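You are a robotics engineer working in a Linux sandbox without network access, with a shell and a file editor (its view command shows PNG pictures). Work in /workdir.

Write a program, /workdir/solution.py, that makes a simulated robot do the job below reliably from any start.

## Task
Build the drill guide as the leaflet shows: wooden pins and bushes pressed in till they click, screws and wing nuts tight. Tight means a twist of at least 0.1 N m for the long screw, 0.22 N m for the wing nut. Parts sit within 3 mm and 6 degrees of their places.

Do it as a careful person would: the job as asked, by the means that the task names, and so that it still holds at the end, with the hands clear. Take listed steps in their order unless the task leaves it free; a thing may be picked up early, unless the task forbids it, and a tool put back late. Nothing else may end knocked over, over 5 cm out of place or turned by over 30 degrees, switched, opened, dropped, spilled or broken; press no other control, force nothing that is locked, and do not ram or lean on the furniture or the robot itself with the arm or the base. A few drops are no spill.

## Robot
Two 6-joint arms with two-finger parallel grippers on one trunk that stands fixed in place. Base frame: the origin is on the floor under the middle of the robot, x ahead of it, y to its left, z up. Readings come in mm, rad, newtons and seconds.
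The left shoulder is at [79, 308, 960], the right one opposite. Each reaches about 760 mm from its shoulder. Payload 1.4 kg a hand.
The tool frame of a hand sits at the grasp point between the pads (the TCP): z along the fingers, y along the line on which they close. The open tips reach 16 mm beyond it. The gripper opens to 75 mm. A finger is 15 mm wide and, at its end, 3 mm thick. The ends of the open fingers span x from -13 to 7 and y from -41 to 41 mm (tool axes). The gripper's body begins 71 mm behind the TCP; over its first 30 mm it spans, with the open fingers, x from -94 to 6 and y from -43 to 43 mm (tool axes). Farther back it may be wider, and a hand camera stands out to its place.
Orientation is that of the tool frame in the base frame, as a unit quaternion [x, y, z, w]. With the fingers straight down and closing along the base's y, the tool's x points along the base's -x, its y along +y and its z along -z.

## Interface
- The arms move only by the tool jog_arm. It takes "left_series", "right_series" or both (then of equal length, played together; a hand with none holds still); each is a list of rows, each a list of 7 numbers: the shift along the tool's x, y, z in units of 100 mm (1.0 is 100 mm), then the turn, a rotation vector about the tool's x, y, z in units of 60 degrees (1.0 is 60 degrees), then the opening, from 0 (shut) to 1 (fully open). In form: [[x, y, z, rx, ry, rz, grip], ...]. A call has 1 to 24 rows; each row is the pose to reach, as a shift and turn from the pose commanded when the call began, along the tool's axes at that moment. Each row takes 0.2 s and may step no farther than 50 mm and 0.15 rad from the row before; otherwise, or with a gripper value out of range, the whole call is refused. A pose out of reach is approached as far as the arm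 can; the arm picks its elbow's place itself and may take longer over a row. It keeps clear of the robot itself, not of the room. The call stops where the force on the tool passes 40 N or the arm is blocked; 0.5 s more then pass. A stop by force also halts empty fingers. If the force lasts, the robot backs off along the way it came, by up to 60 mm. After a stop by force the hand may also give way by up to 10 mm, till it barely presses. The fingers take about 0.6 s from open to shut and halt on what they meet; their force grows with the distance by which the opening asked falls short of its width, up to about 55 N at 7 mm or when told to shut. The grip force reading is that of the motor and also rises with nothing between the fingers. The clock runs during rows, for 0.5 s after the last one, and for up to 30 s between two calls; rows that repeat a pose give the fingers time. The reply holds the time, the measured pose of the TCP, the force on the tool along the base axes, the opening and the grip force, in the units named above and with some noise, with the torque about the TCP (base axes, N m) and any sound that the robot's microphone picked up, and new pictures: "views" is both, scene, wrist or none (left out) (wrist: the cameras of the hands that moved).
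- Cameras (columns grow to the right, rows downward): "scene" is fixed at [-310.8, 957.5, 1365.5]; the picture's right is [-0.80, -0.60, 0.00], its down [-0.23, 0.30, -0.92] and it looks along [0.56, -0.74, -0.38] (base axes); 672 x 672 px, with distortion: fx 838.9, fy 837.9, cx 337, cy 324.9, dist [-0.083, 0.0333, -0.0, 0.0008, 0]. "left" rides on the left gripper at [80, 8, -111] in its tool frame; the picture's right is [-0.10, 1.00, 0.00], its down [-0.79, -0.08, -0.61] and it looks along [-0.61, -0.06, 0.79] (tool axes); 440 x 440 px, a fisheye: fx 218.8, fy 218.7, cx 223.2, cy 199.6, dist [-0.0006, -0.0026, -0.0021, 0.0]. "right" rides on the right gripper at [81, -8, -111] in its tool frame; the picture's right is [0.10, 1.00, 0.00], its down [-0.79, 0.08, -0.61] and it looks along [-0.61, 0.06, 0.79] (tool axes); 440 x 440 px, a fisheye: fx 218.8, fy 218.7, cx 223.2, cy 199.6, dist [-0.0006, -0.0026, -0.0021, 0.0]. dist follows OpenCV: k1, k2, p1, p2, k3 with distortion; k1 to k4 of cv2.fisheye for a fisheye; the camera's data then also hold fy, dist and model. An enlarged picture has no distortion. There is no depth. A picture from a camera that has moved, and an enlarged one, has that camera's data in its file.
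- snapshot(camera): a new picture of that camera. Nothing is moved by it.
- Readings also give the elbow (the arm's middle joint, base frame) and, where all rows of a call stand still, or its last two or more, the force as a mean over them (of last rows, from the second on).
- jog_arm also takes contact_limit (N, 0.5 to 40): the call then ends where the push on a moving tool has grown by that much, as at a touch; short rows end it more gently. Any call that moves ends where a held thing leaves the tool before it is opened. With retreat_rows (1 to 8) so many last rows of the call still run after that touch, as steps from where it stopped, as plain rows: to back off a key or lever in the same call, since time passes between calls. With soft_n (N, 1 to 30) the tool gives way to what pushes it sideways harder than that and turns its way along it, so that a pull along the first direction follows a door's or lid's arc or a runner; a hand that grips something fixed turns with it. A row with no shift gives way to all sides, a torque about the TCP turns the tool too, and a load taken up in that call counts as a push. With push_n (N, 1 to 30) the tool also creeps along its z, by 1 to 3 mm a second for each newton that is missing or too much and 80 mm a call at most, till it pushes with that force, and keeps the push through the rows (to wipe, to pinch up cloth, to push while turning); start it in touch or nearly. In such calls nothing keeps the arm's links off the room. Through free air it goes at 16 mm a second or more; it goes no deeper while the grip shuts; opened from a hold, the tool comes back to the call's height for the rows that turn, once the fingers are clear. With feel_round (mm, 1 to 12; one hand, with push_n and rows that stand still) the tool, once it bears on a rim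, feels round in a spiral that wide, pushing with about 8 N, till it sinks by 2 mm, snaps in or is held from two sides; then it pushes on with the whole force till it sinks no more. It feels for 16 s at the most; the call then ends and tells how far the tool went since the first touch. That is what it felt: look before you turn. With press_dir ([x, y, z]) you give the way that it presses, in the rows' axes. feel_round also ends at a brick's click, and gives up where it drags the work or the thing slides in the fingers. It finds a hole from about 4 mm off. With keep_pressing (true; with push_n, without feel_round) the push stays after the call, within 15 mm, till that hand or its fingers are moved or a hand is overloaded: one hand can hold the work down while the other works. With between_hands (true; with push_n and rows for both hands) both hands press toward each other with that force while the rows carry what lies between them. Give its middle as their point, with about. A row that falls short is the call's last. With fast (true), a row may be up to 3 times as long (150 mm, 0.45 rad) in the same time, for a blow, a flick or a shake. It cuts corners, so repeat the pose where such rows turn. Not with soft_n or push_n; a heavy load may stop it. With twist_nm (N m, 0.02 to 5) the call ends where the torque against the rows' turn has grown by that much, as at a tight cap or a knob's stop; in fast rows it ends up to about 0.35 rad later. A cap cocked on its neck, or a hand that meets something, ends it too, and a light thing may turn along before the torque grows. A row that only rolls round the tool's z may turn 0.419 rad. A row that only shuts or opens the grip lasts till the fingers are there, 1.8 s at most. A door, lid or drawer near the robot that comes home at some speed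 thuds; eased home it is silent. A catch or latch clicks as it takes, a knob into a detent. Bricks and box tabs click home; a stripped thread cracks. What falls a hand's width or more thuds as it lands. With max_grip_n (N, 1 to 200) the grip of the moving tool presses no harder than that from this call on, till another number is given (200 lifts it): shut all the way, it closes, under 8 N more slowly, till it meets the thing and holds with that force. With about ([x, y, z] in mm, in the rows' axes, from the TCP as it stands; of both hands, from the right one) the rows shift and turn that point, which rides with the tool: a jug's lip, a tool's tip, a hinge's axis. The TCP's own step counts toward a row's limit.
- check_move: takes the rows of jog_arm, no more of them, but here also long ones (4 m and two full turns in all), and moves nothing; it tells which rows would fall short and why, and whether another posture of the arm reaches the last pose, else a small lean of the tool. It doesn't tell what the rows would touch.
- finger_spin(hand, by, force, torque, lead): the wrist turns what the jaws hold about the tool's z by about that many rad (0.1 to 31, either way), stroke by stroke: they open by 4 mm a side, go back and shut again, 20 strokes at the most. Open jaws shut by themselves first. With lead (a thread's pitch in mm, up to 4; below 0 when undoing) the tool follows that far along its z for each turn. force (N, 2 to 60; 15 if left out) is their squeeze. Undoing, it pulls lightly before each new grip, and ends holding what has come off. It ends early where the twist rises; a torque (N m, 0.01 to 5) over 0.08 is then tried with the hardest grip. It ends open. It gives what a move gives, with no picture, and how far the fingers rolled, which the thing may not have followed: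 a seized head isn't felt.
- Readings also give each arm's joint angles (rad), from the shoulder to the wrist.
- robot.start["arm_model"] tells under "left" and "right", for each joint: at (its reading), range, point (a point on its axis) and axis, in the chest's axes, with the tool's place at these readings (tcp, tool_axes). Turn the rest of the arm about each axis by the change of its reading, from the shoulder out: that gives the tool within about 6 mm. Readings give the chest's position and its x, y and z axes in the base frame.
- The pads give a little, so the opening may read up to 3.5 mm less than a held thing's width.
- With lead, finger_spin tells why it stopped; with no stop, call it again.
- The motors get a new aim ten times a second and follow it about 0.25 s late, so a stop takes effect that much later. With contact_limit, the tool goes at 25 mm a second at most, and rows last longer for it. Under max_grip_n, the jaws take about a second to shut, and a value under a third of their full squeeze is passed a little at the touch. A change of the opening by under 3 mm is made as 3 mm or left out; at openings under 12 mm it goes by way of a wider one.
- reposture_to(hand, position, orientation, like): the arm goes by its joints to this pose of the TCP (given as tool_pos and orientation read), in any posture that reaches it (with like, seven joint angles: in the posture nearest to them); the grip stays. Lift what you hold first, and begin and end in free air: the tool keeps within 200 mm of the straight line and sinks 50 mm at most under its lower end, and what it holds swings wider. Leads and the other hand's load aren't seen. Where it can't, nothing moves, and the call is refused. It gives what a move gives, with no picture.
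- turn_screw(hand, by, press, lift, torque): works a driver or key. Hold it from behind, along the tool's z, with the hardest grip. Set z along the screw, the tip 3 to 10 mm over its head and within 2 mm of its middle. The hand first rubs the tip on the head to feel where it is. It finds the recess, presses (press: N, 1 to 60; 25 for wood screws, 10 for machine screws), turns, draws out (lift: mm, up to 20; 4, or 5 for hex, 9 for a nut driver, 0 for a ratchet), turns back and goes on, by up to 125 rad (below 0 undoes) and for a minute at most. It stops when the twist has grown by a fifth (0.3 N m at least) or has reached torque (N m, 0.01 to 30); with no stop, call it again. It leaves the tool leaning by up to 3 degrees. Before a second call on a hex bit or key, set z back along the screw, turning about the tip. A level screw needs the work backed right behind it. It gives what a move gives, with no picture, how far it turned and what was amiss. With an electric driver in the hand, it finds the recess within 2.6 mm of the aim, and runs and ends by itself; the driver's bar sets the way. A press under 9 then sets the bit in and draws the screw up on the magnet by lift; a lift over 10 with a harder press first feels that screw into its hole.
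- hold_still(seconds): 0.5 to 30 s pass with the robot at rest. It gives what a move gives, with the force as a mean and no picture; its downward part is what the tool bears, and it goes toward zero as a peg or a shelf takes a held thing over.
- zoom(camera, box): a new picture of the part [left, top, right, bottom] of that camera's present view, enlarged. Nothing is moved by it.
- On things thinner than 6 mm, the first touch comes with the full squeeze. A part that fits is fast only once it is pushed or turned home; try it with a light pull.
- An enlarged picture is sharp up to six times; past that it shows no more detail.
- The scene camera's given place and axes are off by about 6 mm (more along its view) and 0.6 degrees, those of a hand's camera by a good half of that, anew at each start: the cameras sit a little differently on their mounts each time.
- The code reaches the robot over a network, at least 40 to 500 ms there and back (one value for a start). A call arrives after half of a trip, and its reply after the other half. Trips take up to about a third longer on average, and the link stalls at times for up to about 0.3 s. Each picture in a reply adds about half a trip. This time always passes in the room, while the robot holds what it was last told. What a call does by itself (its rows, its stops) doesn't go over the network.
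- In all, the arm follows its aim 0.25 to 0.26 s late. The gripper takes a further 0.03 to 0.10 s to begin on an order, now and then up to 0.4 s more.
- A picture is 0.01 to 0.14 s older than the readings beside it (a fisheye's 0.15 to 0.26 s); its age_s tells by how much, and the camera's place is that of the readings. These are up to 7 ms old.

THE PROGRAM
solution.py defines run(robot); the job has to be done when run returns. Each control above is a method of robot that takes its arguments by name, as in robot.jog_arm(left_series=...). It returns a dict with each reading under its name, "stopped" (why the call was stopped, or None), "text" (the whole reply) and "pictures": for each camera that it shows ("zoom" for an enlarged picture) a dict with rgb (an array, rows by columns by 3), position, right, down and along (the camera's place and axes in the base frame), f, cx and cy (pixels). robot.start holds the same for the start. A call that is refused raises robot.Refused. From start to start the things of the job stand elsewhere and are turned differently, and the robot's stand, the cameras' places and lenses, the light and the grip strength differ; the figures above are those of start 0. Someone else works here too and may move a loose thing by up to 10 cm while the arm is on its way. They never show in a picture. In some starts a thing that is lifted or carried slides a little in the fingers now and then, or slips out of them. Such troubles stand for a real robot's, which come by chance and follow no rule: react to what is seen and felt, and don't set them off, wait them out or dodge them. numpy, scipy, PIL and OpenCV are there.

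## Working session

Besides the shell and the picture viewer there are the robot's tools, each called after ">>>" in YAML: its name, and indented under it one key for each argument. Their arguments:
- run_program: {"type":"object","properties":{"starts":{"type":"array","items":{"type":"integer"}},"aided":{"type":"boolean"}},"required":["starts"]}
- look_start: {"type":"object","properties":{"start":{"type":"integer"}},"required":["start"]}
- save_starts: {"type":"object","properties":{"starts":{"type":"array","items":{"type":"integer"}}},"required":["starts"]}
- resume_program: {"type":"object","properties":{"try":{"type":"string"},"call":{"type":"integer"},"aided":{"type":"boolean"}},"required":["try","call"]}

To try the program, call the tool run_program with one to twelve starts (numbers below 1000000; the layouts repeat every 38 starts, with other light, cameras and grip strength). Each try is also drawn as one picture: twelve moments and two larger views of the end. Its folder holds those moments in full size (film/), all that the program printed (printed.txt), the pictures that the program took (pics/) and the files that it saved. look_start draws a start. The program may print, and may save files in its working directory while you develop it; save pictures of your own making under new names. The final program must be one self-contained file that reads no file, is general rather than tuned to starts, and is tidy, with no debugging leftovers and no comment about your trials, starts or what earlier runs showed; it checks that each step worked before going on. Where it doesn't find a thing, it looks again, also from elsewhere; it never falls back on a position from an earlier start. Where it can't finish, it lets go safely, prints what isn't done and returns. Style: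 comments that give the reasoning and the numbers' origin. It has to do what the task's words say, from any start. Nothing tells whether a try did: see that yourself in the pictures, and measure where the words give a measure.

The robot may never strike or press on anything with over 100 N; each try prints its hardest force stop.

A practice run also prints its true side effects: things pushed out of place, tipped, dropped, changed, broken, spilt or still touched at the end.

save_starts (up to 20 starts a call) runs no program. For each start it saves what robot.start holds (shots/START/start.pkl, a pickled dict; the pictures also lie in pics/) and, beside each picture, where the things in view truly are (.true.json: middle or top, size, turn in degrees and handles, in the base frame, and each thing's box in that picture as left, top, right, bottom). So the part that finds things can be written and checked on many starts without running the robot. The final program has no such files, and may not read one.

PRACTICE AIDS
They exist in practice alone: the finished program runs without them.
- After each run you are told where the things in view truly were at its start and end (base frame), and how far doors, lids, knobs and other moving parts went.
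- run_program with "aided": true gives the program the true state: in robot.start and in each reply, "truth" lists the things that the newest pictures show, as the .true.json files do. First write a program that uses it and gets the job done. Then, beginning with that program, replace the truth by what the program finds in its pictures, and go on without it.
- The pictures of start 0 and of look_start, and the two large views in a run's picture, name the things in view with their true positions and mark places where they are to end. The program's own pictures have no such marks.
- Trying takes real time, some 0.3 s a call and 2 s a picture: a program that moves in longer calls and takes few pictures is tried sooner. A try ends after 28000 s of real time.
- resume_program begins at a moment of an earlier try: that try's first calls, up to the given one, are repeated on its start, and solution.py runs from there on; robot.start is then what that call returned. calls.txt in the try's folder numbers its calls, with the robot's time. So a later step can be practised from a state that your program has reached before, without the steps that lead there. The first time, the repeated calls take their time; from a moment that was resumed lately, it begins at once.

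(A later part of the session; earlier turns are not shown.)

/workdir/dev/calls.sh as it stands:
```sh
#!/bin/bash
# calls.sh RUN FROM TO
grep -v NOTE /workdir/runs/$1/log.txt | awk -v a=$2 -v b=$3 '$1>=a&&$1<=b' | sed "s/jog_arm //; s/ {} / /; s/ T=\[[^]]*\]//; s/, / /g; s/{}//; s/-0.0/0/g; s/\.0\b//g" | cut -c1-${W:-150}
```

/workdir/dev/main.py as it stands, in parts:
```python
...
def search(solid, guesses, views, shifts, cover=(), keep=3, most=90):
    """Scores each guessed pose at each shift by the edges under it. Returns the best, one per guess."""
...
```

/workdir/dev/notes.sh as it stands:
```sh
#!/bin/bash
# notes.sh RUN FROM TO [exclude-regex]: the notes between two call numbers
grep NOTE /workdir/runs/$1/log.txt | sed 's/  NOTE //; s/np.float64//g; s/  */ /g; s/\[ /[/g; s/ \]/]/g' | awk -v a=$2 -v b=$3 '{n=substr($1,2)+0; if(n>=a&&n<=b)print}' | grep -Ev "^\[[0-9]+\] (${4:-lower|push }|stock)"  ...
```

View /tmp/m.png

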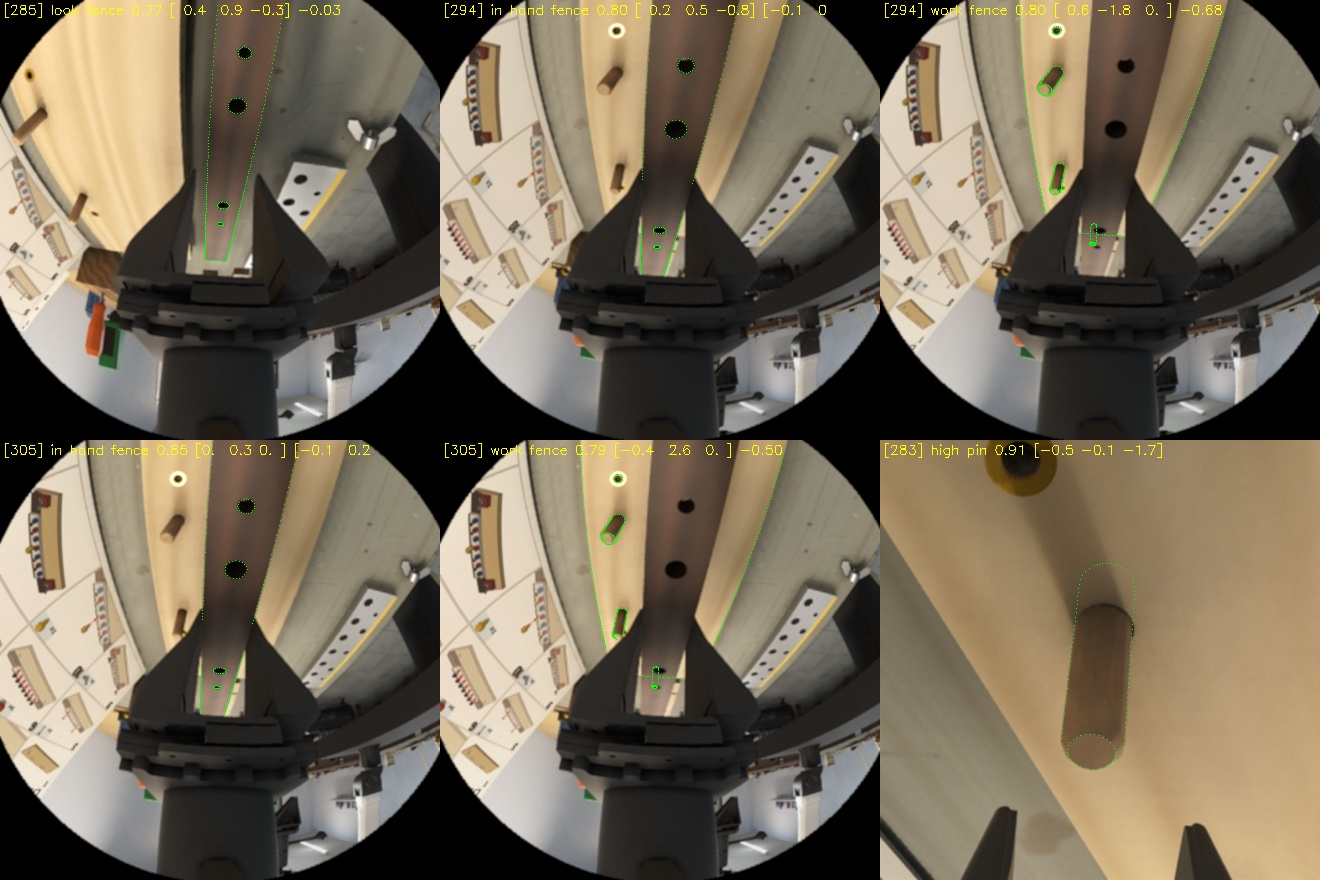

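```bash
cd /workdir && for s in 23 24 29; do echo == $s; grep NOTE runs/082_start$s/log.txt | sed 's/  NOTE //; s/  */ /g' | awk '/DONE 2/{exit} {print}' | grep -E "high pin|pressed|HEARD|TROUBLE the pin|DONE| push " | cut -c1-130; done; sed -n 260,400p src/75_seating.py
```

```text
== 23
[138] high pin 0.80 [-0.4 -0.1 3.9] #9
[143] high pin 0.84 [0.3 0.1 2.2] #11
[152] push [0.6 0.3 1.2] 3.80
[153] push [0.4 0. 0.4] 8.70
[154] push [-1.3 -0.1 -1.3] 11.60
[155] push [-1.8 -1.4 -2.6] 16.60
[156] push [-2.7 -2.3 -4.6] 21.30
[157] HEARD snap
[157] push [ -5.2 -5.2 -10.5] 22.10
[158] pressed #12
[161] high pin 0.86 [ 0.3 0.1 -2.1] #14
[161] DONE 0 pin t=342 cpu=68
[206] high pin 0.82 [-0.1 0.2 4.2] #22
[211] high pin 0.86 [-0. 0. 2.9] #24
[219] push [-0.3 -0.1 0.3] 3.00
[220] push [-0.7 -0.3 -0.8] 7.30
[221] push [-1.4 -0.8 -1.9] 10.30
[222] push [-2.2 -2.9 -3.2] 12.70
[223] push [-3.1 -1.7 -4.1] 18.20
[224] push [-5.2 -2.2 -6.3] 21.90
[225] push [-6.7 -2.3 -7.7] 26.50
[226] push [ -8.3 -3.9 -13. ] 29.90
[227] push [ -9.1 -5. -14. ] 32.70
[228] pressed #25
[231] high pin 0.82 [0.1 0.1 1.9] #27
[231] TROUBLE the pin is not home
[233] high pin 0.83 [-0.3 0. 2.6] #29
[235] high pin 0.83 [0.1 0.1 1.6] #31
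[242] push [0.4 0.6 0.9] 3.60
[243] push [ 0.1 -0.1 -0.1] 6.30
[244] push [-0.1 -0.1 -0.6] 11.10
[245] push [-0.8 -0.4 -2.1] 14.70
[246] push [-1.6 -0.2 -3.2] 18.20
[247] push [-3.2 -1.5 -5.4] 23.20
[248] push [-4. -1.7 -6.6] 26.20
[249] push [ -6.8 -3.1 -12. ] 29.30
[252] pressed #32
[255] high pin 0.82 [-0.1 0.1 0.6] #34
[255] TROUBLE the pin is not home
[257] high pin 0.83 [-0.3 -0. 2. ] #36
[259] high pin 0.80 [-0.1 0.2 0.7] #38
[265] push [-0.1 -0.1 0.8] 3.60
[266] push [-0.2 -0.7 -0.2] 7.00
[267] push [-0.6 -0.7 -1.2] 10.90
[268] push [-1.3 -1.1 -2.6] 14.20
[269] push [-1.7 -1.2 -3.8] 18.80
[270] HEARD snap
[270] push [-4.4 -1.9 -7.6] 21.70
[271] pressed #39
[274] high pin 0.68 [-0.1 -0. -1.7] #41
[274] DONE 1 pin t=527 cpu=73
== 24
[176] high pin 0.90 [0.1 0.1 2.7] #15
[181] high pin 0.93 [-0. -0.2 2.4] #17
[188] push [0.2 0.3 0.3] 3.00
[189] push [ 0.2 -0.5 -1.1] 5.20
[190] push [-1.7 0.4 -3.1] 11.50
[191] push [-2.6 -1.2 -4.8] 12.90
[192] push [-4.5 -0.5 -7. ] 17.30
[193] HEARD snap
[193] push [ -6.7 -2.6 -12.6] 19.30
[194] pressed #18
[197] high pin 0.91 [-0.1 -0.2 -1.2] #20
[197] DONE 0 pin t=411 cpu=76
[261] high pin 0.93 [ 0. -0.1 2.5] #30
[263] high pin 0.92 [-0.1 -0.1 2. ] #32
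[269] push [0.7 0.2 0.4] 2.80
[270] push [ 0.5 0.2 -1.1] 5.40
[271] push [-0.2 0.2 -2.8] 10.80
[272] push [-0.8 -0.5 -3.9] 14.80
[273] push [-2.8 -0.9 -5.7] 17.30
[274] push [-3.8 -1.1 -7.8] 19.90
[275] push [-5. -1.6 -9.8] 24.30
[276] push [ -7. -1. -15.6] 27.50
[277] push [ -7. -2.1 -17. ] 32.00
[278] HEARD snap
[280] pressed #33
[283] high pin 0.91 [-0.5 -0.1 -1.7] #35
[283] DONE 1 pin t=555 cpu=82
== 29
[251] HEARD snap
[256] high pin 0.86 [-0.4 0. -1.2] #33
[256] DONE 0 pin t=442 cpu=67
[295] high pin 0.91 [-0.2 0.3 3. ] #41
[297] high pin 0.86 [-0.1 -0.1 2.3] #43
[304] push [ 0.9 -0.7 0.6] 2.40
[305] push [ 0.7 -0.8 -0.5] 5.40
[306] push [ 0.2 -1.1 -1. ] 11.70
[307] push [-0.4 0.5 -2.5] 15.50
[308] HEARD snap
[308] push [-1.3 1.1 -6.7] 16.80
[309] pressed #44
[312] high pin 0.85 [-0.1 0. -1.5] #46
[312] DONE 1 pin t=514 cpu=69
    board, seat, solid = cell.board, thing.seat, thing.solid
    local = inverse(board.pose) @ nearest_alike(thing.kind, board.pose @ seat.local, thing.pose)
    shown = place(board.pose @ local, solid.corners) + Z * seat.travel * (thing.kind == "screw")
    view = arm.snapshot() if thing.kind in SLABS else arm.close_up(shown, 16)
    sight_work(cell, seat, [view])
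    home, cover = board.pose @ local, neighbours(cell, thing, thing.middle)
    guesses = [home @ flat_pose(0, 0, 0, yaw) for yaw in np.radians(np.arange(-90, 90, 7.5) if thing.kind == "wing nut" else [0])]
    guesses = search(solid, guesses, [view], np.outer(np.arange(-2, seat.travel + 1, 0.4), Z), cover, keep=1, most=200)
    if thing.kind == "screw" and not thing.fast:  # stuck on the fence's rim, it leans as far as the plate's hole lets it
        leaning = [swung(shifted(home, 26 * Z), seat.mouth(cell) - 6 * Z, tilt) for tilt in grid(0.04, 0.035)]
        guesses += search(solid, leaning, [view], np.outer(np.arange(-8, 4, 0.4), Z), cover, keep=1, most=200)
    free = freedom((3 * Z, 0.3 * X, 0.3 * Y), (0.02 * X, 0.02 * Y, 0.05 * Z))
    T, support = max((fit(solid, guess, [view], free, 1, cover, pivot=seat.mouth(cell)) for guess in guesses), key=lambda result: result[1])
    if support < SURE_SLAB and thing.kind in ("screw", "stop block"):  # these may be stuck askew or beside their place
        guesses = [shifted(home, height * Z) for height in np.arange(6, seat.travel, 3)]
        guesses = search(solid, guesses, [view], grid(10, 0.8), cover, most=200)
        fits = [fit(solid, guess, [view], freedom(2 * np.eye(3), 0.05 * np.eye(3)), 1.5, cover) for guess in guesses]
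        T, support = max([(T, support + 0.1)] + fits, key=lambda result: result[1])
        support -= 0.1
    note("high", thing.kind, (view, solid, T), support, (T - home)[:3, 3])
    if support < 0.42:
        return None
    thing.pose = T
    return (T - home)[2, 3]


def height_of(cell, arm, thing):
    height = measure(cell, arm, thing)
    if height is None:
        raise Trouble(f"the {thing.kind} does not show in its seat")
    return height


def press(cell, thing, force):
    """Presses on a part's top with the fingertips, till it clicks or bears `force`. Returns its height then."""
    # The tips stand either side of a bush's bore and of a stud.
    opening, tip = {"blue bush": 9, "red bush": 9, "stop block": 14, "washer": 14}.get(thing.kind, 0), TIP

    def top():
        return place(thing.pose, thing.solid.high[2] * Z)

    arm, T = reach_for(cell, top(), tip, opening, thing)
    cell.travel(arm, shifted(T, 12 * Z), 24)
    height_of(cell, arm, thing)
    arm.grip(opening)
    T = shifted(T, top() - place(T, tip))
    arm.follow(arm.line(shifted(T, 3 * Z), 4))
    arm.trim(shifted(T, 3 * Z), 1.0, 5)
    lower(arm, T, 8, 2.2)
    arm.heard = ""
    for _ in range(16):
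        load = arm.bearing() - arm.free
        note("push", (arm.pose() - T)[:3, 3], load)
        # The robot stops a push at 40 N, but a quarter of a second late: a last quick step gets past that.
        step = force + 1.5 - load if load > 28 else min(4, force + 1.5 - load)
        if "snap" in arm.heard or load > force or arm.nudge(push=step, rows=2, wait=0):
            break
    note("pressed", (arm.close_up([top(), top() - 20 * Z], 16),))
    arm.follow([blend(arm.pose(), shifted(T, 12 * Z), share) for share in (0.3, 0.6, 1)])
    arm.grip(24)
    thing.clicked = "snap" in arm.heard
    return height_of(cell, arm, thing)
```

```bash
cd /workdir && cat > dev/mshow.py <<'E'
"""mshow.py COLS SIZE start:n ... (run 082 unless RUN is set)"""
import sys,os,cv2,numpy as np
cols,S=int(sys.argv[1]),int(sys.argv[2]); R=os.environ.get('RUN','082'); ims=[]
for a in sys.argv[3:]:
    if ':' in a: s,a=a.split(':')
    im=cv2.resize(cv2.imread(f'/workdir/runs/{R}_start{s}/n{int(a):03d}.jpg'),(S,S),interpolation=cv2.INTER_AREA if S<440 else cv2.INTER_CUBIC); cv2.putText(im,f'{s}:{a}',(3,S-6),0,.5,(0,255,255)); ims.append(im)
M=np.zeros((S*((len(ims)+cols-1)//cols),S*cols,3),np.uint8)
for k,i in enumerate(ims): M[k//cols*S:k//cols*S+S,k%cols*S:k%cols*S+S]=i
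cv2.imwrite(os.environ.get('O','/tmp/m.png'),M)
E
python dev/mshow.py 4 340 23:12 14 39 41 24:18 20 33 35 29:31 33 44 46; grep -n '"pin":\|"fence":\|"plate":\|"board":' -A3 src/20_bench.py | head -40
```

```text
31:    "board": Solid([block((-65, 65), (-180, 180), (3, 21))]
32-                   + [lathe((8, 21), (8, 49.2), (6.4, 50), y=y) for y in (-155, 155)], rings(BOARD_HOLES), 2.5),
33:    "fence": Solid([block((-15, 15), (-180, 180), (0, 20))], rings(FENCE_HOLES), 2.5),
34:    "plate": Solid([block((-25, 25), (-114, 114), (0, 12))], rings(PLATE_HOLES), 2.5),
35:    "pin": Solid([lathe((7.5, 0), (10, 2), (10, 42), (7.5, 44))]),
36-    "screw": Solid([lathe((5, 0), (6, 0.8), (6, 38)), lathe((11, 38), (11, 40.5), (9, 42))]),
37-    "blue bush": Solid(BUSH, [(0, 0, 21, 5.7, 1), (0, 0, 0, 5.7, -1)]),
38-    "red bush": Solid(BUSH, [(0, 0, 21, 7.7, 1), (0, 0, 0, 7.7, -1)]),
--
48:WEIGHTS = {"fence": 1.5, "plate": 3.0}  # N; the other parts are too light to make the arm sag
49-
50-WASHER_PLACES = [(475, -362, 752), (475, -422, 752)]
51:HOLDERS = {"pin": [(525, 246, MAT), (525, 288, MAT)], "washer": WASHER_PLACES}  # in a rack and on pegs
52-SUPPORTS = [block((312, 1000), (-570, 1200), (690, TABLE)), block(MAT_X, MAT_Y, (TABLE, MAT))]
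53-RACKS = [block((391, 419), (148, 308), (MAT, 756)), block((446, 474), (168, 288), (MAT, 756)),
54-         block((511, 539), (100, 308), (MAT, 758))]
```

View /tmp/m.png

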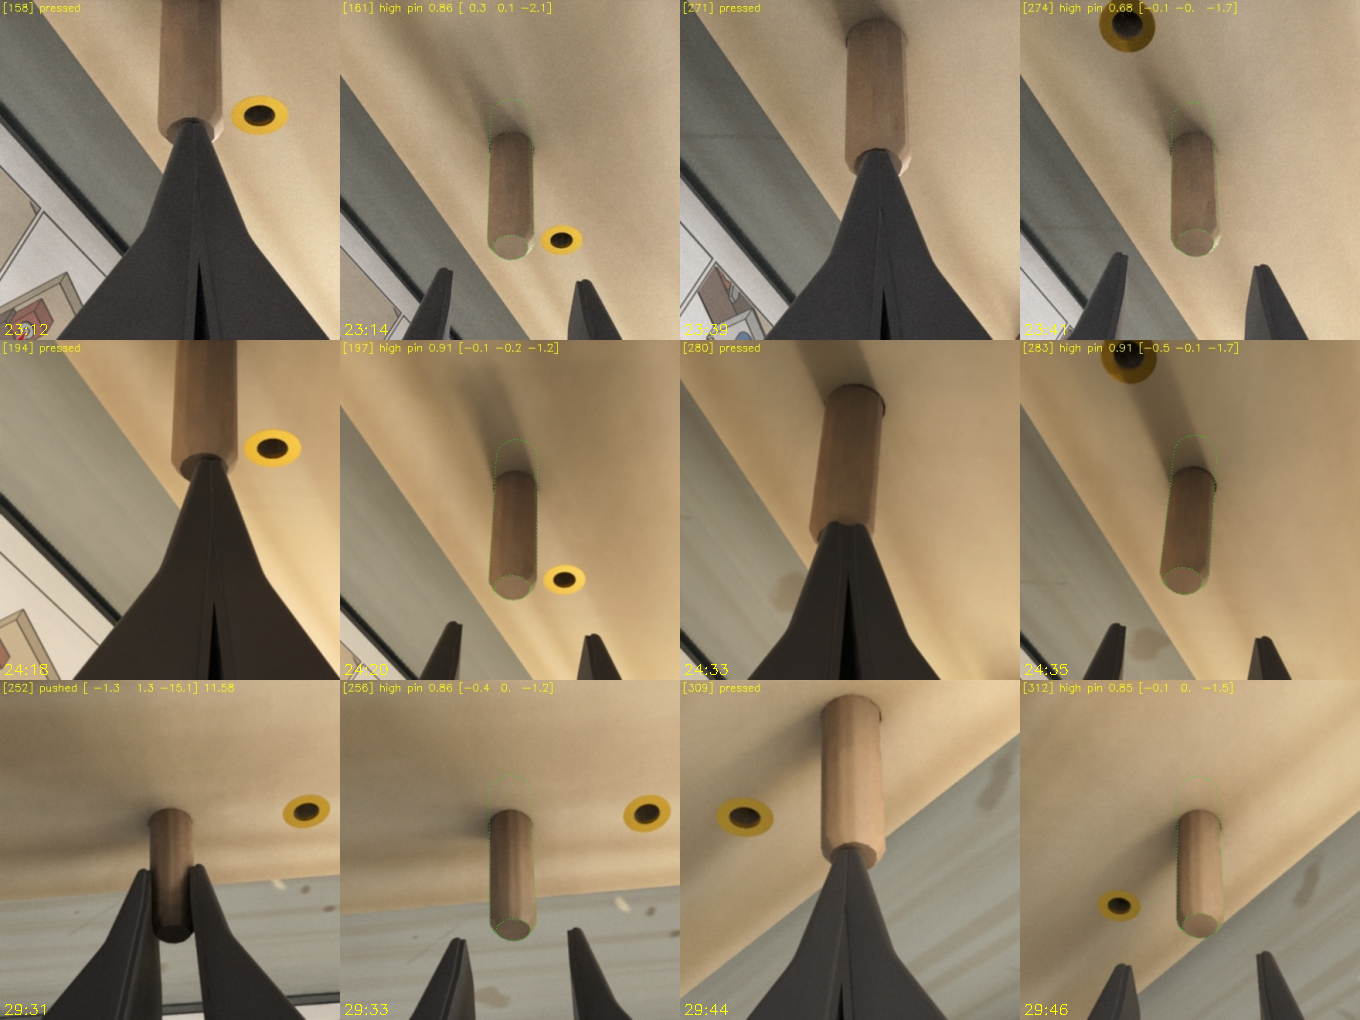

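```bash
cd /workdir && sed -n 14,30p src/20_bench.py; cat > dev/slabs.py <<'E'
import re,glob,sys
for f in sorted(sum([glob.glob(f'/workdir/runs/{r}_start*/log.txt') for r in sys.argv[1:]],[])):
    L=[re.sub(r'\s+',' ',l.replace('[ ','[')) for l in open(f) if 'NOTE' in l]; cur=None; out={'fence':[],'plate':[]}; pins=[]; last=None
    for l in L:
        m=re.search(r'in hand (\w+)',l)
        if m: cur=m.group(1)
        m=re.search(r'high pin \S+ \[(\S+) (\S+) ',l)
        if m: last=m.group(1)+','+m.group(2)
        if re.search(r'DONE [01] ',l): pins.append(last)
        m=re.search(r' hop \[[^]]*\] (\S+)',l)
        if m and cur in out: out[cur].append('%.1f'%float(m.group(1)))
        m=re.search(r' (pushed|wiggled) \[[^]]*\] (\S+)',l)
        if m and cur in out: out[cur].append('P%.0f'%float(m.group(2)))
    if out['fence']: print(f.split('/')[3].replace('_start',':'),' '.join(pins),'| F',' '.join(out['fence'][:9]),len(out['fence']),'| P',' '.join(out['plate'][:9]))
E
python dev/slabs.py 074 078 081 082; grep -n "def lower" -A42 src/*.py | cut -d- -f3- ; grep -n "def aim_for" -B1 -A22 src/30_arm.py | cut -d- -f2-; grep -n "def nudge" -B8 -A16 src/30_arm.py | cut -d- -f2-
```

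```text
                      + [(460, 188 + 40 * i, 756, 13) for i in range(3)]
                      + [(525, 162, 758, 6), (525, 204, 758, 6)], float)
BOARD_HOLES = np.array([(40, y, 21, d) for y, d in ((-80, 6), (-48, 10), (48, 10), (80, 6))], float)
PLATE_HOLES = np.array([(-13, 32 * i, 12, 12.2) for i in range(-3, 4)]
                       + [(10, y, 12, d) for y, d in ((-80, 6.8), (-48, 10.6), (48, 10.6), (80, 6.8))]
                       + [(11, 0, 12, 8.6)], float)
FENCE_HOLES = np.array([(0, y, 20, d) for y, d in ((-80, 6.6), (-48, 10.6), (48, 10.6), (80, 6.6))], float)


def rings(holes):
    return [(*hole, 1) for hole in holes]


# Each part has its origin in the middle of its lowest face, and z pointing up as built in.
WING = ((6.3, 1.7), (11.5, 3.7), (19.2, 13.9), (19.2, 19.8), (12.7, 20.9), (6.7, 11.4))  # (radius, height)
BUSH = [lathe((9, 0), (11.5, 1), (11.5, 11)), lathe((18, 11), (18, 21))]
SOLIDS = {
074:1 0.3,0.6 0.,0.4 | F 32.7 P33 2 | P 10.2 P11
074:10 0.3,0.6 0.5,0.5 | F 32.3 P32 2 | P 10.8 P11
074:11 0.1,-0. 0.4,0.7 | F 0.3 0.1 32.1 P32 4 | P 11.0 P11
074:13 0.1,-0.3 0.3,-0. | F 31.7 P33 2 | P 10.8 P12
074:15 0.5,-0.2 0.3,-0. | F 1.7 1.3 32.3 P32 4 | P 0.4 12.0 P12
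074:19 0.3,-0. 0.7,0.5 | F 33.2 P33 2 | P 12.4 P12
074:3 0.4,-0.6 0.6,0.9 | F 32.6 P33 2 | P 12.4 P12
074:6 0.4,0.6 -0.1,0.5 | F 32.6 P33 2 | P 11.9 P12
074:7 0.3,0.2 0.3,-0.1 | F 32.8 P33 2 | P 12.5 P13
074:8 0.1,0. 0.1,-0. | F 1.5 1.2 1.2 33.3 P33 5 | P 12.3 P12
074:9 0.3,0.1 0.6,-0.6 | F 0.6 0.8 32.9 P33 4 | P 10.6 P11
078:44 0.4,-0. 0.2,0.1 | F 31.9 P32 2 | P 10.7 P11
081:14 -0.1,-0.2 -0.2,-0.2 | F 32.3 P32 2 | P 10.5 P10
081:16 -0.3,-0. 0.1,-0.3 | F 32.6 P33 2 | P 10.7 P11
081:17 -0.1,0.3 -0.4,-0.3 | F 32.3 P32 2 | P 12.4 P12
081:2 -0.3,-0.3 -0.,0.1 | F 1.9 3.3 2.6 2.7 2.6 3.2 3.4 3.6 P3 48 | P 0.7 0.7 2.2 1.8 1.0 2.1 1.8 1.0 1.7
081:4 -0.1,-0.1 -0.2,0.1 | F 32.8 P33 2 | P 12.4 P12
081:41 -0.3,-0.3 0.,-0.2 | F 33.2 P33 2 | P 12.5 P12
081:44 0.5,0. 0.2,0.2 | F 31.6 P32 2 | P 10.8 P11
081:49 -0.3,-0. 0.,-0. | F 32.1 P32 2 | P -1.2 10.3 P10
081:5 -0.,-0. 0.1,-0.1 | F 32.4 P32 2 | P 12.5 P12
082:20 -0.4,-0.1 0.,-0. | F 1.5 -0.8 32.4 P32 4 | P 10.4 P10
082:21 -0.,-0.1 0.,0.1 | F 32.4 P32 2 | P 11.8 P12
082:22 0.2,0.3 -0.1,0.1 | F 31.7 P32 2 | P 11.4 P12
082:23 0.3,0.1 -0.1,-0. | F -0.0 0.5 -0.5 1.0 -0.5 0.0 -0.2 1.0 -0.1 69 | P 11.4 P12
082:24 -0.1,-0.2 -0.5,-0.1 | F 0.3 -0.2 -1.4 0.6 -0.4 -0.6 0.4 0.4 -0.1 212 | P 
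082:25 -0.3,0.2 -0.1,-0. | F 32.8 P33 2 | P 13.1 P13
082:26 -0.2,0.2 -0.2,0.3 | F 32.5 P32 2 | P 10.8 P11
082:27 -0.2,0. -0.,-0.2 | F 31.6 P31 2 | P 10.3 P10
082:28 -0.,-0. 0.2,-0.1 | F 32.9 P33 2 | P -1.2 10.6 P10
082:29 -0.4,0. -0.1,0. | F 1.2 0.6 -1.0 -0.0 -0.3 0.8 -0.7 -1.1 -0.0 20 | P 10.9 P11
082:30 -0.2,0.1 -0.2,-0.2 | F -0.6 0.8 1.8 0.5 2.1 30.4 P31 7 | P 11.8 P13
082:31 -0.2,0.3 -0.4,-0.1 | F -2.1 -3.6 1.9 -0.2 0.2 0.2 0.1 -0.7 1.5 14 | P 13.5 P13
src/70_handling.py:86:def lower(arm, goal, depth, most, touching=False):
    """Goes down past `goal` by up to `depth`, holding its x and y, till something bears `most` N.

    Returns how far below the goal the tool has come. Unless it may be touching already, its
    first readings tell what force is read with nothing borne.
    """
    readings = [arm.bearing()]
    for _ in range(30):
        if not touching:
            arm.free = np.median(readings[:3])
        miss, load = goal[:3, 3] - arm.pose()[:3, 3], readings[-1] - arm.free
        sunk = miss[2] - FLEX * max(load, 0)
        note("lower", miss, load)
        if sunk > depth - 0.7 or load > most:
            break
        across = np.clip(miss * (0.7, 0.7, 0), -2, 2)
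        # In free air a step of the aim goes straight down; in touch it has to be a straight force.
        stopped = (arm.nudge(push=min(1.5 + load / 3, 0.7 + most - load), wait=1) if load > 1.8
                   else arm.nudge(across - Z * min(depth - sunk + 0.5, 3.0 if sunk < 3 else 5.0), wait=1))
        if stopped:
            raise Trouble(f"the {arm.name} hand was stopped on its way down: {stopped}")
        readings.append(arm.bearing())
    return sunk


def take(cell, thing, grasp):
    """Takes a part with a planned grasp. False where the part turns out to lie otherwise."""
    arm, expected = grasp.arm, thing.pose
    cell.travel(arm, shifted(grasp.pose, HOVER * Z), grasp.opening)
    if not look_at(cell, arm, thing):
        raise Lost(thing, "is not where it was seen")
    goal = thing.pose @ inverse(expected) @ grasp.pose
    if gap(goal, grasp.pose)[0] > 8 or gap(goal, grasp.pose)[1] > 0.12 or np.isinf(cramp(cell.obstacles(thing), arm, shifted(goal, 1.5 * Z), arm.opening)):
        return False
    goal = come_down(arm, thing, shifted(goal, thing.seems_higher * Z), floor_at(cell, thing.middle[None], thing)[0] + thing.seems_higher)
    before = arm.pose()
    # Shut in two steps, the fingers do not flick away a part that they have caught badly.
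    width = 0 if goal is None else arm.grip(grasp.width - 6)
    if arm.opening and width > grasp.width - 4:
        width = arm.grip(0)
    note("grip", width, grasp.width, goal is not None and (inverse(goal) @ before)[:3, 3], (inverse(before) @ arm.pose())[:3, 3])
    if not grasp.width - 4 < width < grasp.width + 1.3:  # the pads give by up to 3.5 mm
        thing.failures += 1

220:    def aim_for(self, T, push=0.0):
        """What to aim at for the tool to be at T and to push down there (N)."""
        q = self.joints(T)
        return chain(q - levers(q) @ Z * push / STIFFNESS)[-1]

    def line(self, goal, step=20.0, swing=0.12):
        start = self.pose()
        distance, angle = gap(start, goal)
        count = int(np.ceil(max(distance / step, angle / swing, 1)))
        return [blend(start, goal, (i + 1) / count) for i in range(count)]

    def follow(self, poses, wait=2, **options):
        """Runs through poses, bearing what is held. The rows of waiting let the arm come to rest."""
        weight = WEIGHTS.get(self.held.kind, 0) if self.held else 0
        aims = [self.aim_for(T, -weight) for T in poses]
        return self.send(aims + aims[-1:] * wait, **options)

    def aim_moved(self, shift, push=0.0):
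        """The aim moved on by a shift (mm) and by more downward push (N).

        Sideways shifts go mostly to the soft wrist joints: the friction of shoulder and elbow
        would swallow them, and in touch they then change the downward push least.
        """
        Sideways shifts go mostly to the soft wrist joints: the friction of shoulder and elbow
        would swallow them, and in touch they then change the downward push least.
        """
        arms = levers(joints_for(self.read_pose()))
        yields = arms / STIFFNESS[:, None]
        force = np.linalg.solve(arms.T @ yields, np.multiply(shift, (1, 1, 0)) / 1000) - push * Z
        return chain(joints_for(shifted(self.aim, Z * shift[2])) + yields @ force)[-1]

248:    def nudge(self, shift=(0, 0, 0), push=0.0, rows=1, wait=2):
        goal = self.aim_moved(shift, push)
        return self.send([blend(self.aim, goal, min((i + 1) / rows, 1)) for i in range(rows + wait)])

    def wiggle(self, *radii):
        """Circles the aim round its place. In touch that is a sideways force of 1 N for 4 mm."""
        return self.send([self.aim_moved(point) for radius in radii for point in circle(radius, 0, count=6)] + [self.aim] * 2)

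    def trim(self, goal, across=0.6, up=1.5, tries=5, most=np.inf):
        """Takes out the few mm by which friction and sag leave the tool off a pose, unless it bears over `most` N."""
        for _ in range(tries):
            miss = goal[:3, 3] - self.pose()[:3, 3]
            off = np.array([np.hypot(*miss[:2]) > across] * 2 + [abs(miss[2]) > up])
            if not off.any() or self.bearing() > most or self.nudge(np.clip(miss * off * 0.9, -6, 6)):
                break

    def rise(self, height):
```

```bash
cd /workdir && cat > /tmp/a.py <<'E'
import re,sys
for run in ('081_start2','082_start23','082_start31','082_start30'):
    L=[re.sub(r'\s+',' ',l.replace('[ ','[')) for l in open(f'/workdir/runs/{run}/log.txt') if 'NOTE' in l]; cur=None; out=[]
    for l in L:
        m=re.search(r'in hand (\w+)',l)
        if m:
            if m.group(1)!=cur and m.group(1) in('fence','plate'): out.append(m.group(1))
            cur=m.group(1)
        m=re.search(r' hop \[[^]]*\] (\S+)',l)
        if m and cur in ('fence','plate'): out.append('%.1f'%float(m.group(1)))
        m=re.search(r' (pushed|wiggled) \[[^]]*\] (\S+)',l)
        if m and cur in ('fence','plate'): out.append(m.group(1)[0].upper()+'%.1f'%float(m.group(2)))
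    print(run,' '.join(out))
E
python /tmp/a.py; W=200 dev/calls.sh 082_start24 294 313; W=120 dev/notes.sh 082_start23 1020 1045 'xx' | cut -c1-100; sed -n 150,219p src/30_arm.py; sed -n 160,215p src/70_handling.py
```

```text
081_start2 plate fence plate fence fence 1.9 3.3 2.6 2.7 2.6 3.2 3.4 3.6 P3.4 3.5 P3.5 3.2 2.1 3.1 2.6 2.5 2.8 2.5 3.5 2.4 2.3 3.0 2.4 3.3 3.2 2.7 2.8 3.3 2.7 3.1 2.1 2.7 3.2 3.0 3.0 3.0 2.8 3.1 3.3 4.0 P4.1 W4.3 3.6 P5.2 W4.4 3.4 33.4 P33.4 plate 0.7 0.7 2.2 1.8 1.0 2.1 1.8 1.0 1.7 2.2 2.1 2.3 1.0 1.7 0.9 2.3 2.7 0.5 2.4 2.1 1.5 1.5 2.3 2.8 1.6 2.9 1.6 2.4 2.5 1.7 2.5 2.1 1.9 2.9 1.4 1.0 13.1 P13.1
082_start23 fence -0.0 0.5 -0.5 1.0 -0.5 0.0 -0.2 1.0 -0.1 0.3 -1.0 1.5 -0.8 -1.0 0.7 0.3 -0.3 -0.3 0.6 0.9 -0.2 -0.1 -0.0 1.2 -0.8 0.1 -0.2 -0.9 0.7 -0.9 -0.0 -0.1 -0.8 -0.1 1.1 0.4 1.1 -0.3 1.1 -1.2 1.4 -0.5 0.2 0.1 -0.2 -0.8 -0.8 0.8 -0.1 -1.0 -1.6 1.3 1.3 -0.2 0.9 -0.3 0.4 0.6 0.8 -1.8 1.8 -1.5 3.5 P6.7 P6.6 -2.3 -1.5 30.8 P31.3 plate 11.4 P11.8
082_start31 plate fence fence -2.1 -3.6 1.9 -0.2 0.2 0.2 0.1 -0.7 1.5 0.4 0.8 0.6 32.7 P32.7 plate 13.5 P13.5
082_start30 fence -0.6 0.8 1.8 0.5 2.1 30.4 P31.3 plate 11.8 P13.3
294 snapshot r
295 r n=8 [2.9 -42.4 4.6 0.3 0.3 0.3 0] -> t=578.4 p=[541.8 -106.5 831.1] F=[-5.3 -2.1 -1.9] w=29.6/51.8 {"right joints allow a turn about the tool's z of": [3.316 -0.873] 'stops so far': '1 the harde
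296 r n=3 [3.1 1.2 4.4 -0.2 0.3 0.2 0] -> t=579.8 p=[541 -107.6 824.5] F=[-5 -1.5 -3] w=29.6/52.1 {"right joints allow a turn about the tool's z of": [3.316 -0.873] 'stops so far': '1 the hardest at 5
297 r n=3 [0.7 0.2 -0.2 0 0.1 0.1 0] -> t=581.2 p=[540.9 -107.9 824.7] F=[-3.9 -1 -1] w=29.6/52 {"right joints allow a turn about the tool's z of": [3.316 -0.873] 'stops so far': '1 the hardest at 52 
298 r n=2 [1.2 0.3 2.8 0 0.1 0 0] -> t=582.4 p=[540.4 -109.2 821.6] F=[-3.3 -0.7 -0.4] w=29.6/51.4 {"right joints allow a turn about the tool's z of": [3.316 -0.873] 'stops so far': '1 the hardest at 
299 r n=2 [0.3 0 3 0 -0.1 0 0] -> t=583.6 p=[540.9 -108.8 821.4] F=[0.9 0.8 1.1] w=29.6/51.9 {"right joints allow a turn about the tool's z of": [3.316 -0.873] 'stops so far': '1 the hardest at 52 N'}
300 r n=2 [0.6 0.3 2.9 0 0 0 0] -> t=584.8 p=[541 -108 821.2] F=[3.9 1.2 1.9] w=29.6/51.8 {"right joints allow a turn about the tool's z of": [3.316 -0.873] 'stops so far': '1 the hardest at 52 N'}
301 r n=2 [5 6.1 8.1 -1.5 0.7 0.4 0] -> t=586 p=[541 -108.5 820.6] F=[0.1 0.2 2.9] w=29.6/52.1 {"right joints allow a turn about the tool's z of": [3.316 -0.873] 'stops so far': '1 the hardest at 52 N
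302 r n=2 [2.6 3.1 4.3 -0.8 0.4 0.2 0] -> t=587.2 p=[541.6 -108.9 820.1] F=[-5.4 -2.2 2.1] w=29.6/52.3 {"right joints allow a turn about the tool's z of": [3.316 -0.873] 'stops so far': '1 the hardest
303 r n=2 [4.4 5.3 7.3 -1.3 0.6 0.4 0] -> t=588.4 p=[540.8 -108.5 819.3] F=[-6 -1.9 6] w=29.6/51.9 {"right joints allow a turn about the tool's z of": [3.316 -0.873] 'stops so far': '1 the hardest at 
304 r n=12 [-17.1 27.2 -36.9 3.5 -2.3 -1.1 0] -> t=591.6 p=[501.2 -107 833.1] F=[3 1.1 -1.2] w=29.6/52.3 {"right joints allow a turn about the tool's z of": [3.316 -0.873] 'stops so far': '1 the harde
305 snapshot r
306 r n=7 [-1.6 -41.1 6.6 0 0.2 -0.2 0] -> t=594.4 p=[541.7 -103.5 831.5] F=[-5.4 -1.1 -2.5] w=29.6/51.6 {"right joints allow a turn about the tool's z of": [1.745 -0.873] 'stops so far': '1 the harde
307 r n=3 [2.4 1.1 5.2 -0.1 0.2 0.1 0] -> t=595.8 p=[541 -104.2 825.6] F=[1.4 0.9 -0.9] w=29.6/52.2 {"right joints allow a turn about the tool's z of": [3.316 -0.873] 'stops so far': '1 the hardest at
308 r n=2 [1 0.2 2.8 0 0 0 0] -> t=597 p=[541.6 -105 824] F=[-0.4 0.9 -0.3] w=29.6/51.6 {"right joints allow a turn about the tool's z of": [3.316 -0.873] 'stops so far': '1 the hardest at 52 N'}
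309 r n=2 [0.5 0.7 2.9 -0.1 -0.1 0 0] -> t=598.2 p=[541.4 -104.7 821.5] F=[2.9 1.6 0.7] w=29.6/51.5 {"right joints allow a turn about the tool's z of": [3.316 -0.873] 'stops so far': '1 the hardest at
310 r n=2 [0.7 0.5 2.9 -0.1 0 0 0] -> t=599.4 p=[541.1 -104.6 821.2] F=[5.4 2.3 2.6] w=29.6/52.3 {"right joints allow a turn about the tool's z of": [3.316 -0.873] 'stops so far': '1 the hardest at 52
311 r n=2 [3.6 4.4 5.8 -1 0.5 0.3 0] -> t=600.6 p=[540.9 -104.9 820.7] F=[-4.5 -2 1.9] w=29.6/52 {"right joints allow a turn about the tool's z of": [3.316 -0.873] 'stops so far': '1 the hardest at 52
312 r n=2 [5.2 6.3 8.5 -1.5 0.8 0.4 0] -> t=601.8 p=[540.7 -103.9 820.2] F=[-3.4 -0.8 3.2] w=29.6/52.3 {"right joints allow a turn about the tool's z of": [3.316 -0.873] 'stops so far': '1 the hardest
313 r n=2 [2.1 2.5 3.5 -0.6 0.3 0.2 0] -> t=603 p=[541.2 -104.7 819.8] F=[-1.8 -0.5 5.7] w=29.6/51.7 {"right joints allow a turn about the tool's z of": [3.316 -0.873] 'stops so far': '1 the hardest a
[1021] in hand fence 0.69 [0. 0. -1.7] [-0.1 0.2 0.] #173
[1021] work fence 0.71 [-0.2 -0.1 0.] -0.14 #174
[1025] lower [-0.3 0.2 -5.9] 0.00
[1026] lower [0.6 0.6 -3.6] -0.65
[1027] lower [-0.8 -0.3 -1.6] 0.00
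[1028] lower [-1.1 0.2 -0.] 0.20
[1029] lower [-0.6 -1.6 0.] 2.10
[1030] lower [-1.2 -0.7 1.4] 3.40
[1031] lower [-1.1 -0.5 1.8] 3.10
[1032] lower [-1.1 0.3 4.5] 3.80
[1032] hop [0.9 -3.1 -4.5] 3.55 [0. -2.8 0.] [0.2 0. 0.]
[1032] lower [0. 0. 4.5] 3.80
[1033] lower [0.8 0. 8.2] 6.90
[1034] lower [1. 1. 8.7] 8.10
[1035] pushed [-1. -1. -8.7] 6.71 #175
[1036] lower [1.2 0.5 8.7] 7.20
[1037] lower [1. 1. 9.2] 10.60
[1038] pushed [-1. -1. -9.2] 6.57 #176
[1040] in hand fence 0.79 [-0. 2.6 -0.5] [-7.4 0. -0.1] #177
[1040] work fence 0.75 [-1.1 0.5 0.] -0.15 #178
[1044] lower [0.2 -0.3 -3.3] 0.00
[1045] lower [-0.3 -0.2 -2.2] 0.65

        The wrist also has to keep off the robot's shelf and the other arm at rest; 150 mm count as 1 rad.
        """
        q = joints_for(inverse(self.stand(self.errors)) @ T)
        read = q - self.errors[3:9] - self.errors[9:15] * USUAL_TORQUES
        straight = np.minimum(q[..., 2], read[..., 2]) + np.arctan2(245, 60) - 0.25
        x, y, z = np.moveaxis(T[..., :3, 3] - 166.3 * T[..., :3, 2] - 44 * T[..., :3, 0] - self.base(), -1, 0)
        room = np.minimum(off_shelf(x, z), np.hypot(np.maximum(x - 311, 0), np.maximum(self.side * (y - 35) + 590, 0)))
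        return np.min([np.minimum(read - JOINT_LOW, JOINT_HIGH - read).min(-1), straight, (room - 50) / 150], 0)

    def is_barred(self, T):
        return any(distance < 40 and angle < 0.2 for distance, angle in (gap(T, other) for other in self.barred))

    def off_body(self, T):
        """The room (mm) that is left at T between the hand and the robot's own shelf and feet.

        check_move shows that it keeps the camera's middle 40 mm from them, and the hand, with the
        fingers wide open, 20 mm. The camera keeps 50 mm higher still, or the shelf would block its view.
        """
        x, y, z = place(self.aim_for(T), np.vstack([self.mount[:3, 3], HAND_PIECES[0], *finger_pieces(75)])).T
        z[0] -= 50
        room = np.minimum(off_shelf(x, z), np.hypot(x, y) - 50)
        return min(room[0] - 40, room[1:].min() - 20)

    # ---- moving

    def call(self, control, **arguments):
        reply = getattr(self.robot, control)(**arguments)
        self.latest.update(reply)
        self.heard += f"{reply.get('heard') or ''} "
        if reply.get("heard"):  # DEV
            note("HEARD", reply["heard"])  # DEV
        if self.held and self.opening == 0 and abs(self.width() - self.span) > 2.5:
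            self.span = self.width()
            self.anchor()
            raise Lost(self.held, "has slipped in the fingers" if self.span > 1.5 else "has slipped out of the fingers")
        return reply

    def jog(self, rows, **options):
        return self.call("jog_arm", **{f"{self.name}_series": rows}, **options)

    def send(self, aims, **options):
        """Runs through aims, given as the poses that would be read. Returns why it stopped early, if it did."""
        path = [self.aim]
        for aim in aims:
            distance, angle = gap(path[-1], aim)
            count = int(np.ceil(max(distance / 48, angle / 0.146) / (3 if options.get("fast") else 1)))
            path += [blend(path[-1], aim, i / count) for i in range(1, count)] + [aim]
        for first in range(1, len(path), 24):
            steps = inverse(self.aim) @ path[first:first + 24]
            reply = self.jog([[*(T[:3, 3] / 100).tolist(), *(turn_vector(T) / np.radians(60)).tolist(),
                               self.opening / 75] for T in steps], **options)
            if reply["stopped"] or "out of reach" in reply["text"]:
                self.anchor()
                return reply["stopped"] or "a pose was out of reach"
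            self.aim = path[first + len(steps) - 1]
        if self.adrift:
            self.anchor()
        return None

    def anchor(self):
        """Makes the present pose the commanded one, where that is no longer known."""
        try:
            self.call("reposture_to", hand=self.name, position=self.read("tool_pos"),
                      orientation=self.read("orientation"), like=self.read("joint angles"))
            self.adrift = False
        except self.robot.Refused:  # too close to the robot's own body
            self.adrift = True
        self.aim = self.read_pose()



def put_down(cell, arm, target, opening):
    """Sets the held part down on a level top, by touch. One that has slipped may hang lower than is known."""
    thing = arm.held
    doubt = 14 * thing.lost
    cell.travel(arm, shifted(target @ inverse(arm.hold), (10 + doubt) * Z))
    if not thing.lost:
        look_in_hand(arm, arm.snapshot() if thing.kind in SLABS else arm.close_up(place(arm.pose() @ arm.hold, thing.solid.corners), 12))
    goal = target @ inverse(arm.hold)
    arm.follow(arm.line(shifted(goal, (4 + doubt) * Z), 3))
    lower(arm, goal, 10 + doubt, 2.2 + WEIGHTS.get(thing.kind, 0))
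    let_go(cell, arm, opening)
    if thing.kind in RIGHTS_ITSELF and tilt_of(thing.pose) < 35:
        thing.pose = swung(thing.pose, thing.pose[:3, 3], unit(np.cross(thing.pose[:3, 2], Z)) * np.radians(tilt_of(thing.pose)))
    thing.pose = let_down(cell, thing.kind, thing.pose, thing)


def look_in_hand(arm, view, afresh=True):
    """Updates the hold from a picture, and returns how well that bears it out.

    afresh: the part has been carried, so it may have slid down or turned between the pads.
    """
    solid, T = arm.held.solid, view.tool @ arm.hold
    closing, pad = view.tool[:3, 1], place(view.tool, 11 * Z)
    level = unit(np.cross(closing, Z))
    # Seen end on, a part hardly shows its tilt: fit after fit would let that drift if it were left as free.
    shifts, tilt = ((2 * Z, 2.5 * unit(pad - view.eye)), 0.015) if afresh else ((), 0.004)
    free = freedom((*shifts, 0.6 * level, 0.5 * closing), (tilt * closing, tilt * level, 0.02 * Z))
    guesses = [(T, 0)]
    if afresh:
        # Of the slides between the pads that look alike, the likeliest: 3 mm up or down are as likely as 1.4 mm level.
        upward = unit(np.cross(place(T, solid.middle) - view.eye, closing))
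        slide = 3 ** 2 * upward[2] * Z + 1.4 ** 2 * (upward @ level) * level
        slides = np.array([up * slide / np.sqrt(slide @ upward) + side * closing
                           for up in np.arange(-2.4, 2.5, 0.16) for side in (-1, -0.5, 0, 0.5, 1)])
        guesses += [(search(solid, [swung(T, pad, closing * angle)], [view], slides, most=200)[0], 0.02 + 0.6 * abs(angle))
                    for angle in (0, -0.06, 0.06, -0.13, 0.13)]
    elif arm.held.kind == "screw" and abs(T[:3, 2] @ unit(pad - view.eye)) < 0.9:
        # Held by its head, it swings between the pads at a touch of its tip.
        pad = place(T, Z * place(inverse(T), place(view.tool, 14 * Z))[2])
        guesses += [(swung(T, pad, closing * angle), 0.02 + 0.1 * abs(angle)) for angle in np.linspace(-0.3, 0.3, 16)]
    fits = [(*fit(solid, guess, [view], free, 1.2 if afresh else 0.6, pivot=pad), doubt) for guess, doubt in guesses]
    T, support, _ = max(fits, key=lambda result: result[1] - result[2])
    note("in hand", arm.held.kind, (view, solid, T), support, (T - view.tool @ arm.hold)[:3, 3], np.degrees(turn_vector(inverse(arm.hold) @ inverse(view.tool) @ T)))
    if afresh and support < SURE:
        raise Lost(arm.held, "does not sit in the fingers as it was taken")
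    arm.hold = inverse(view.tool) @ T
    return support
```

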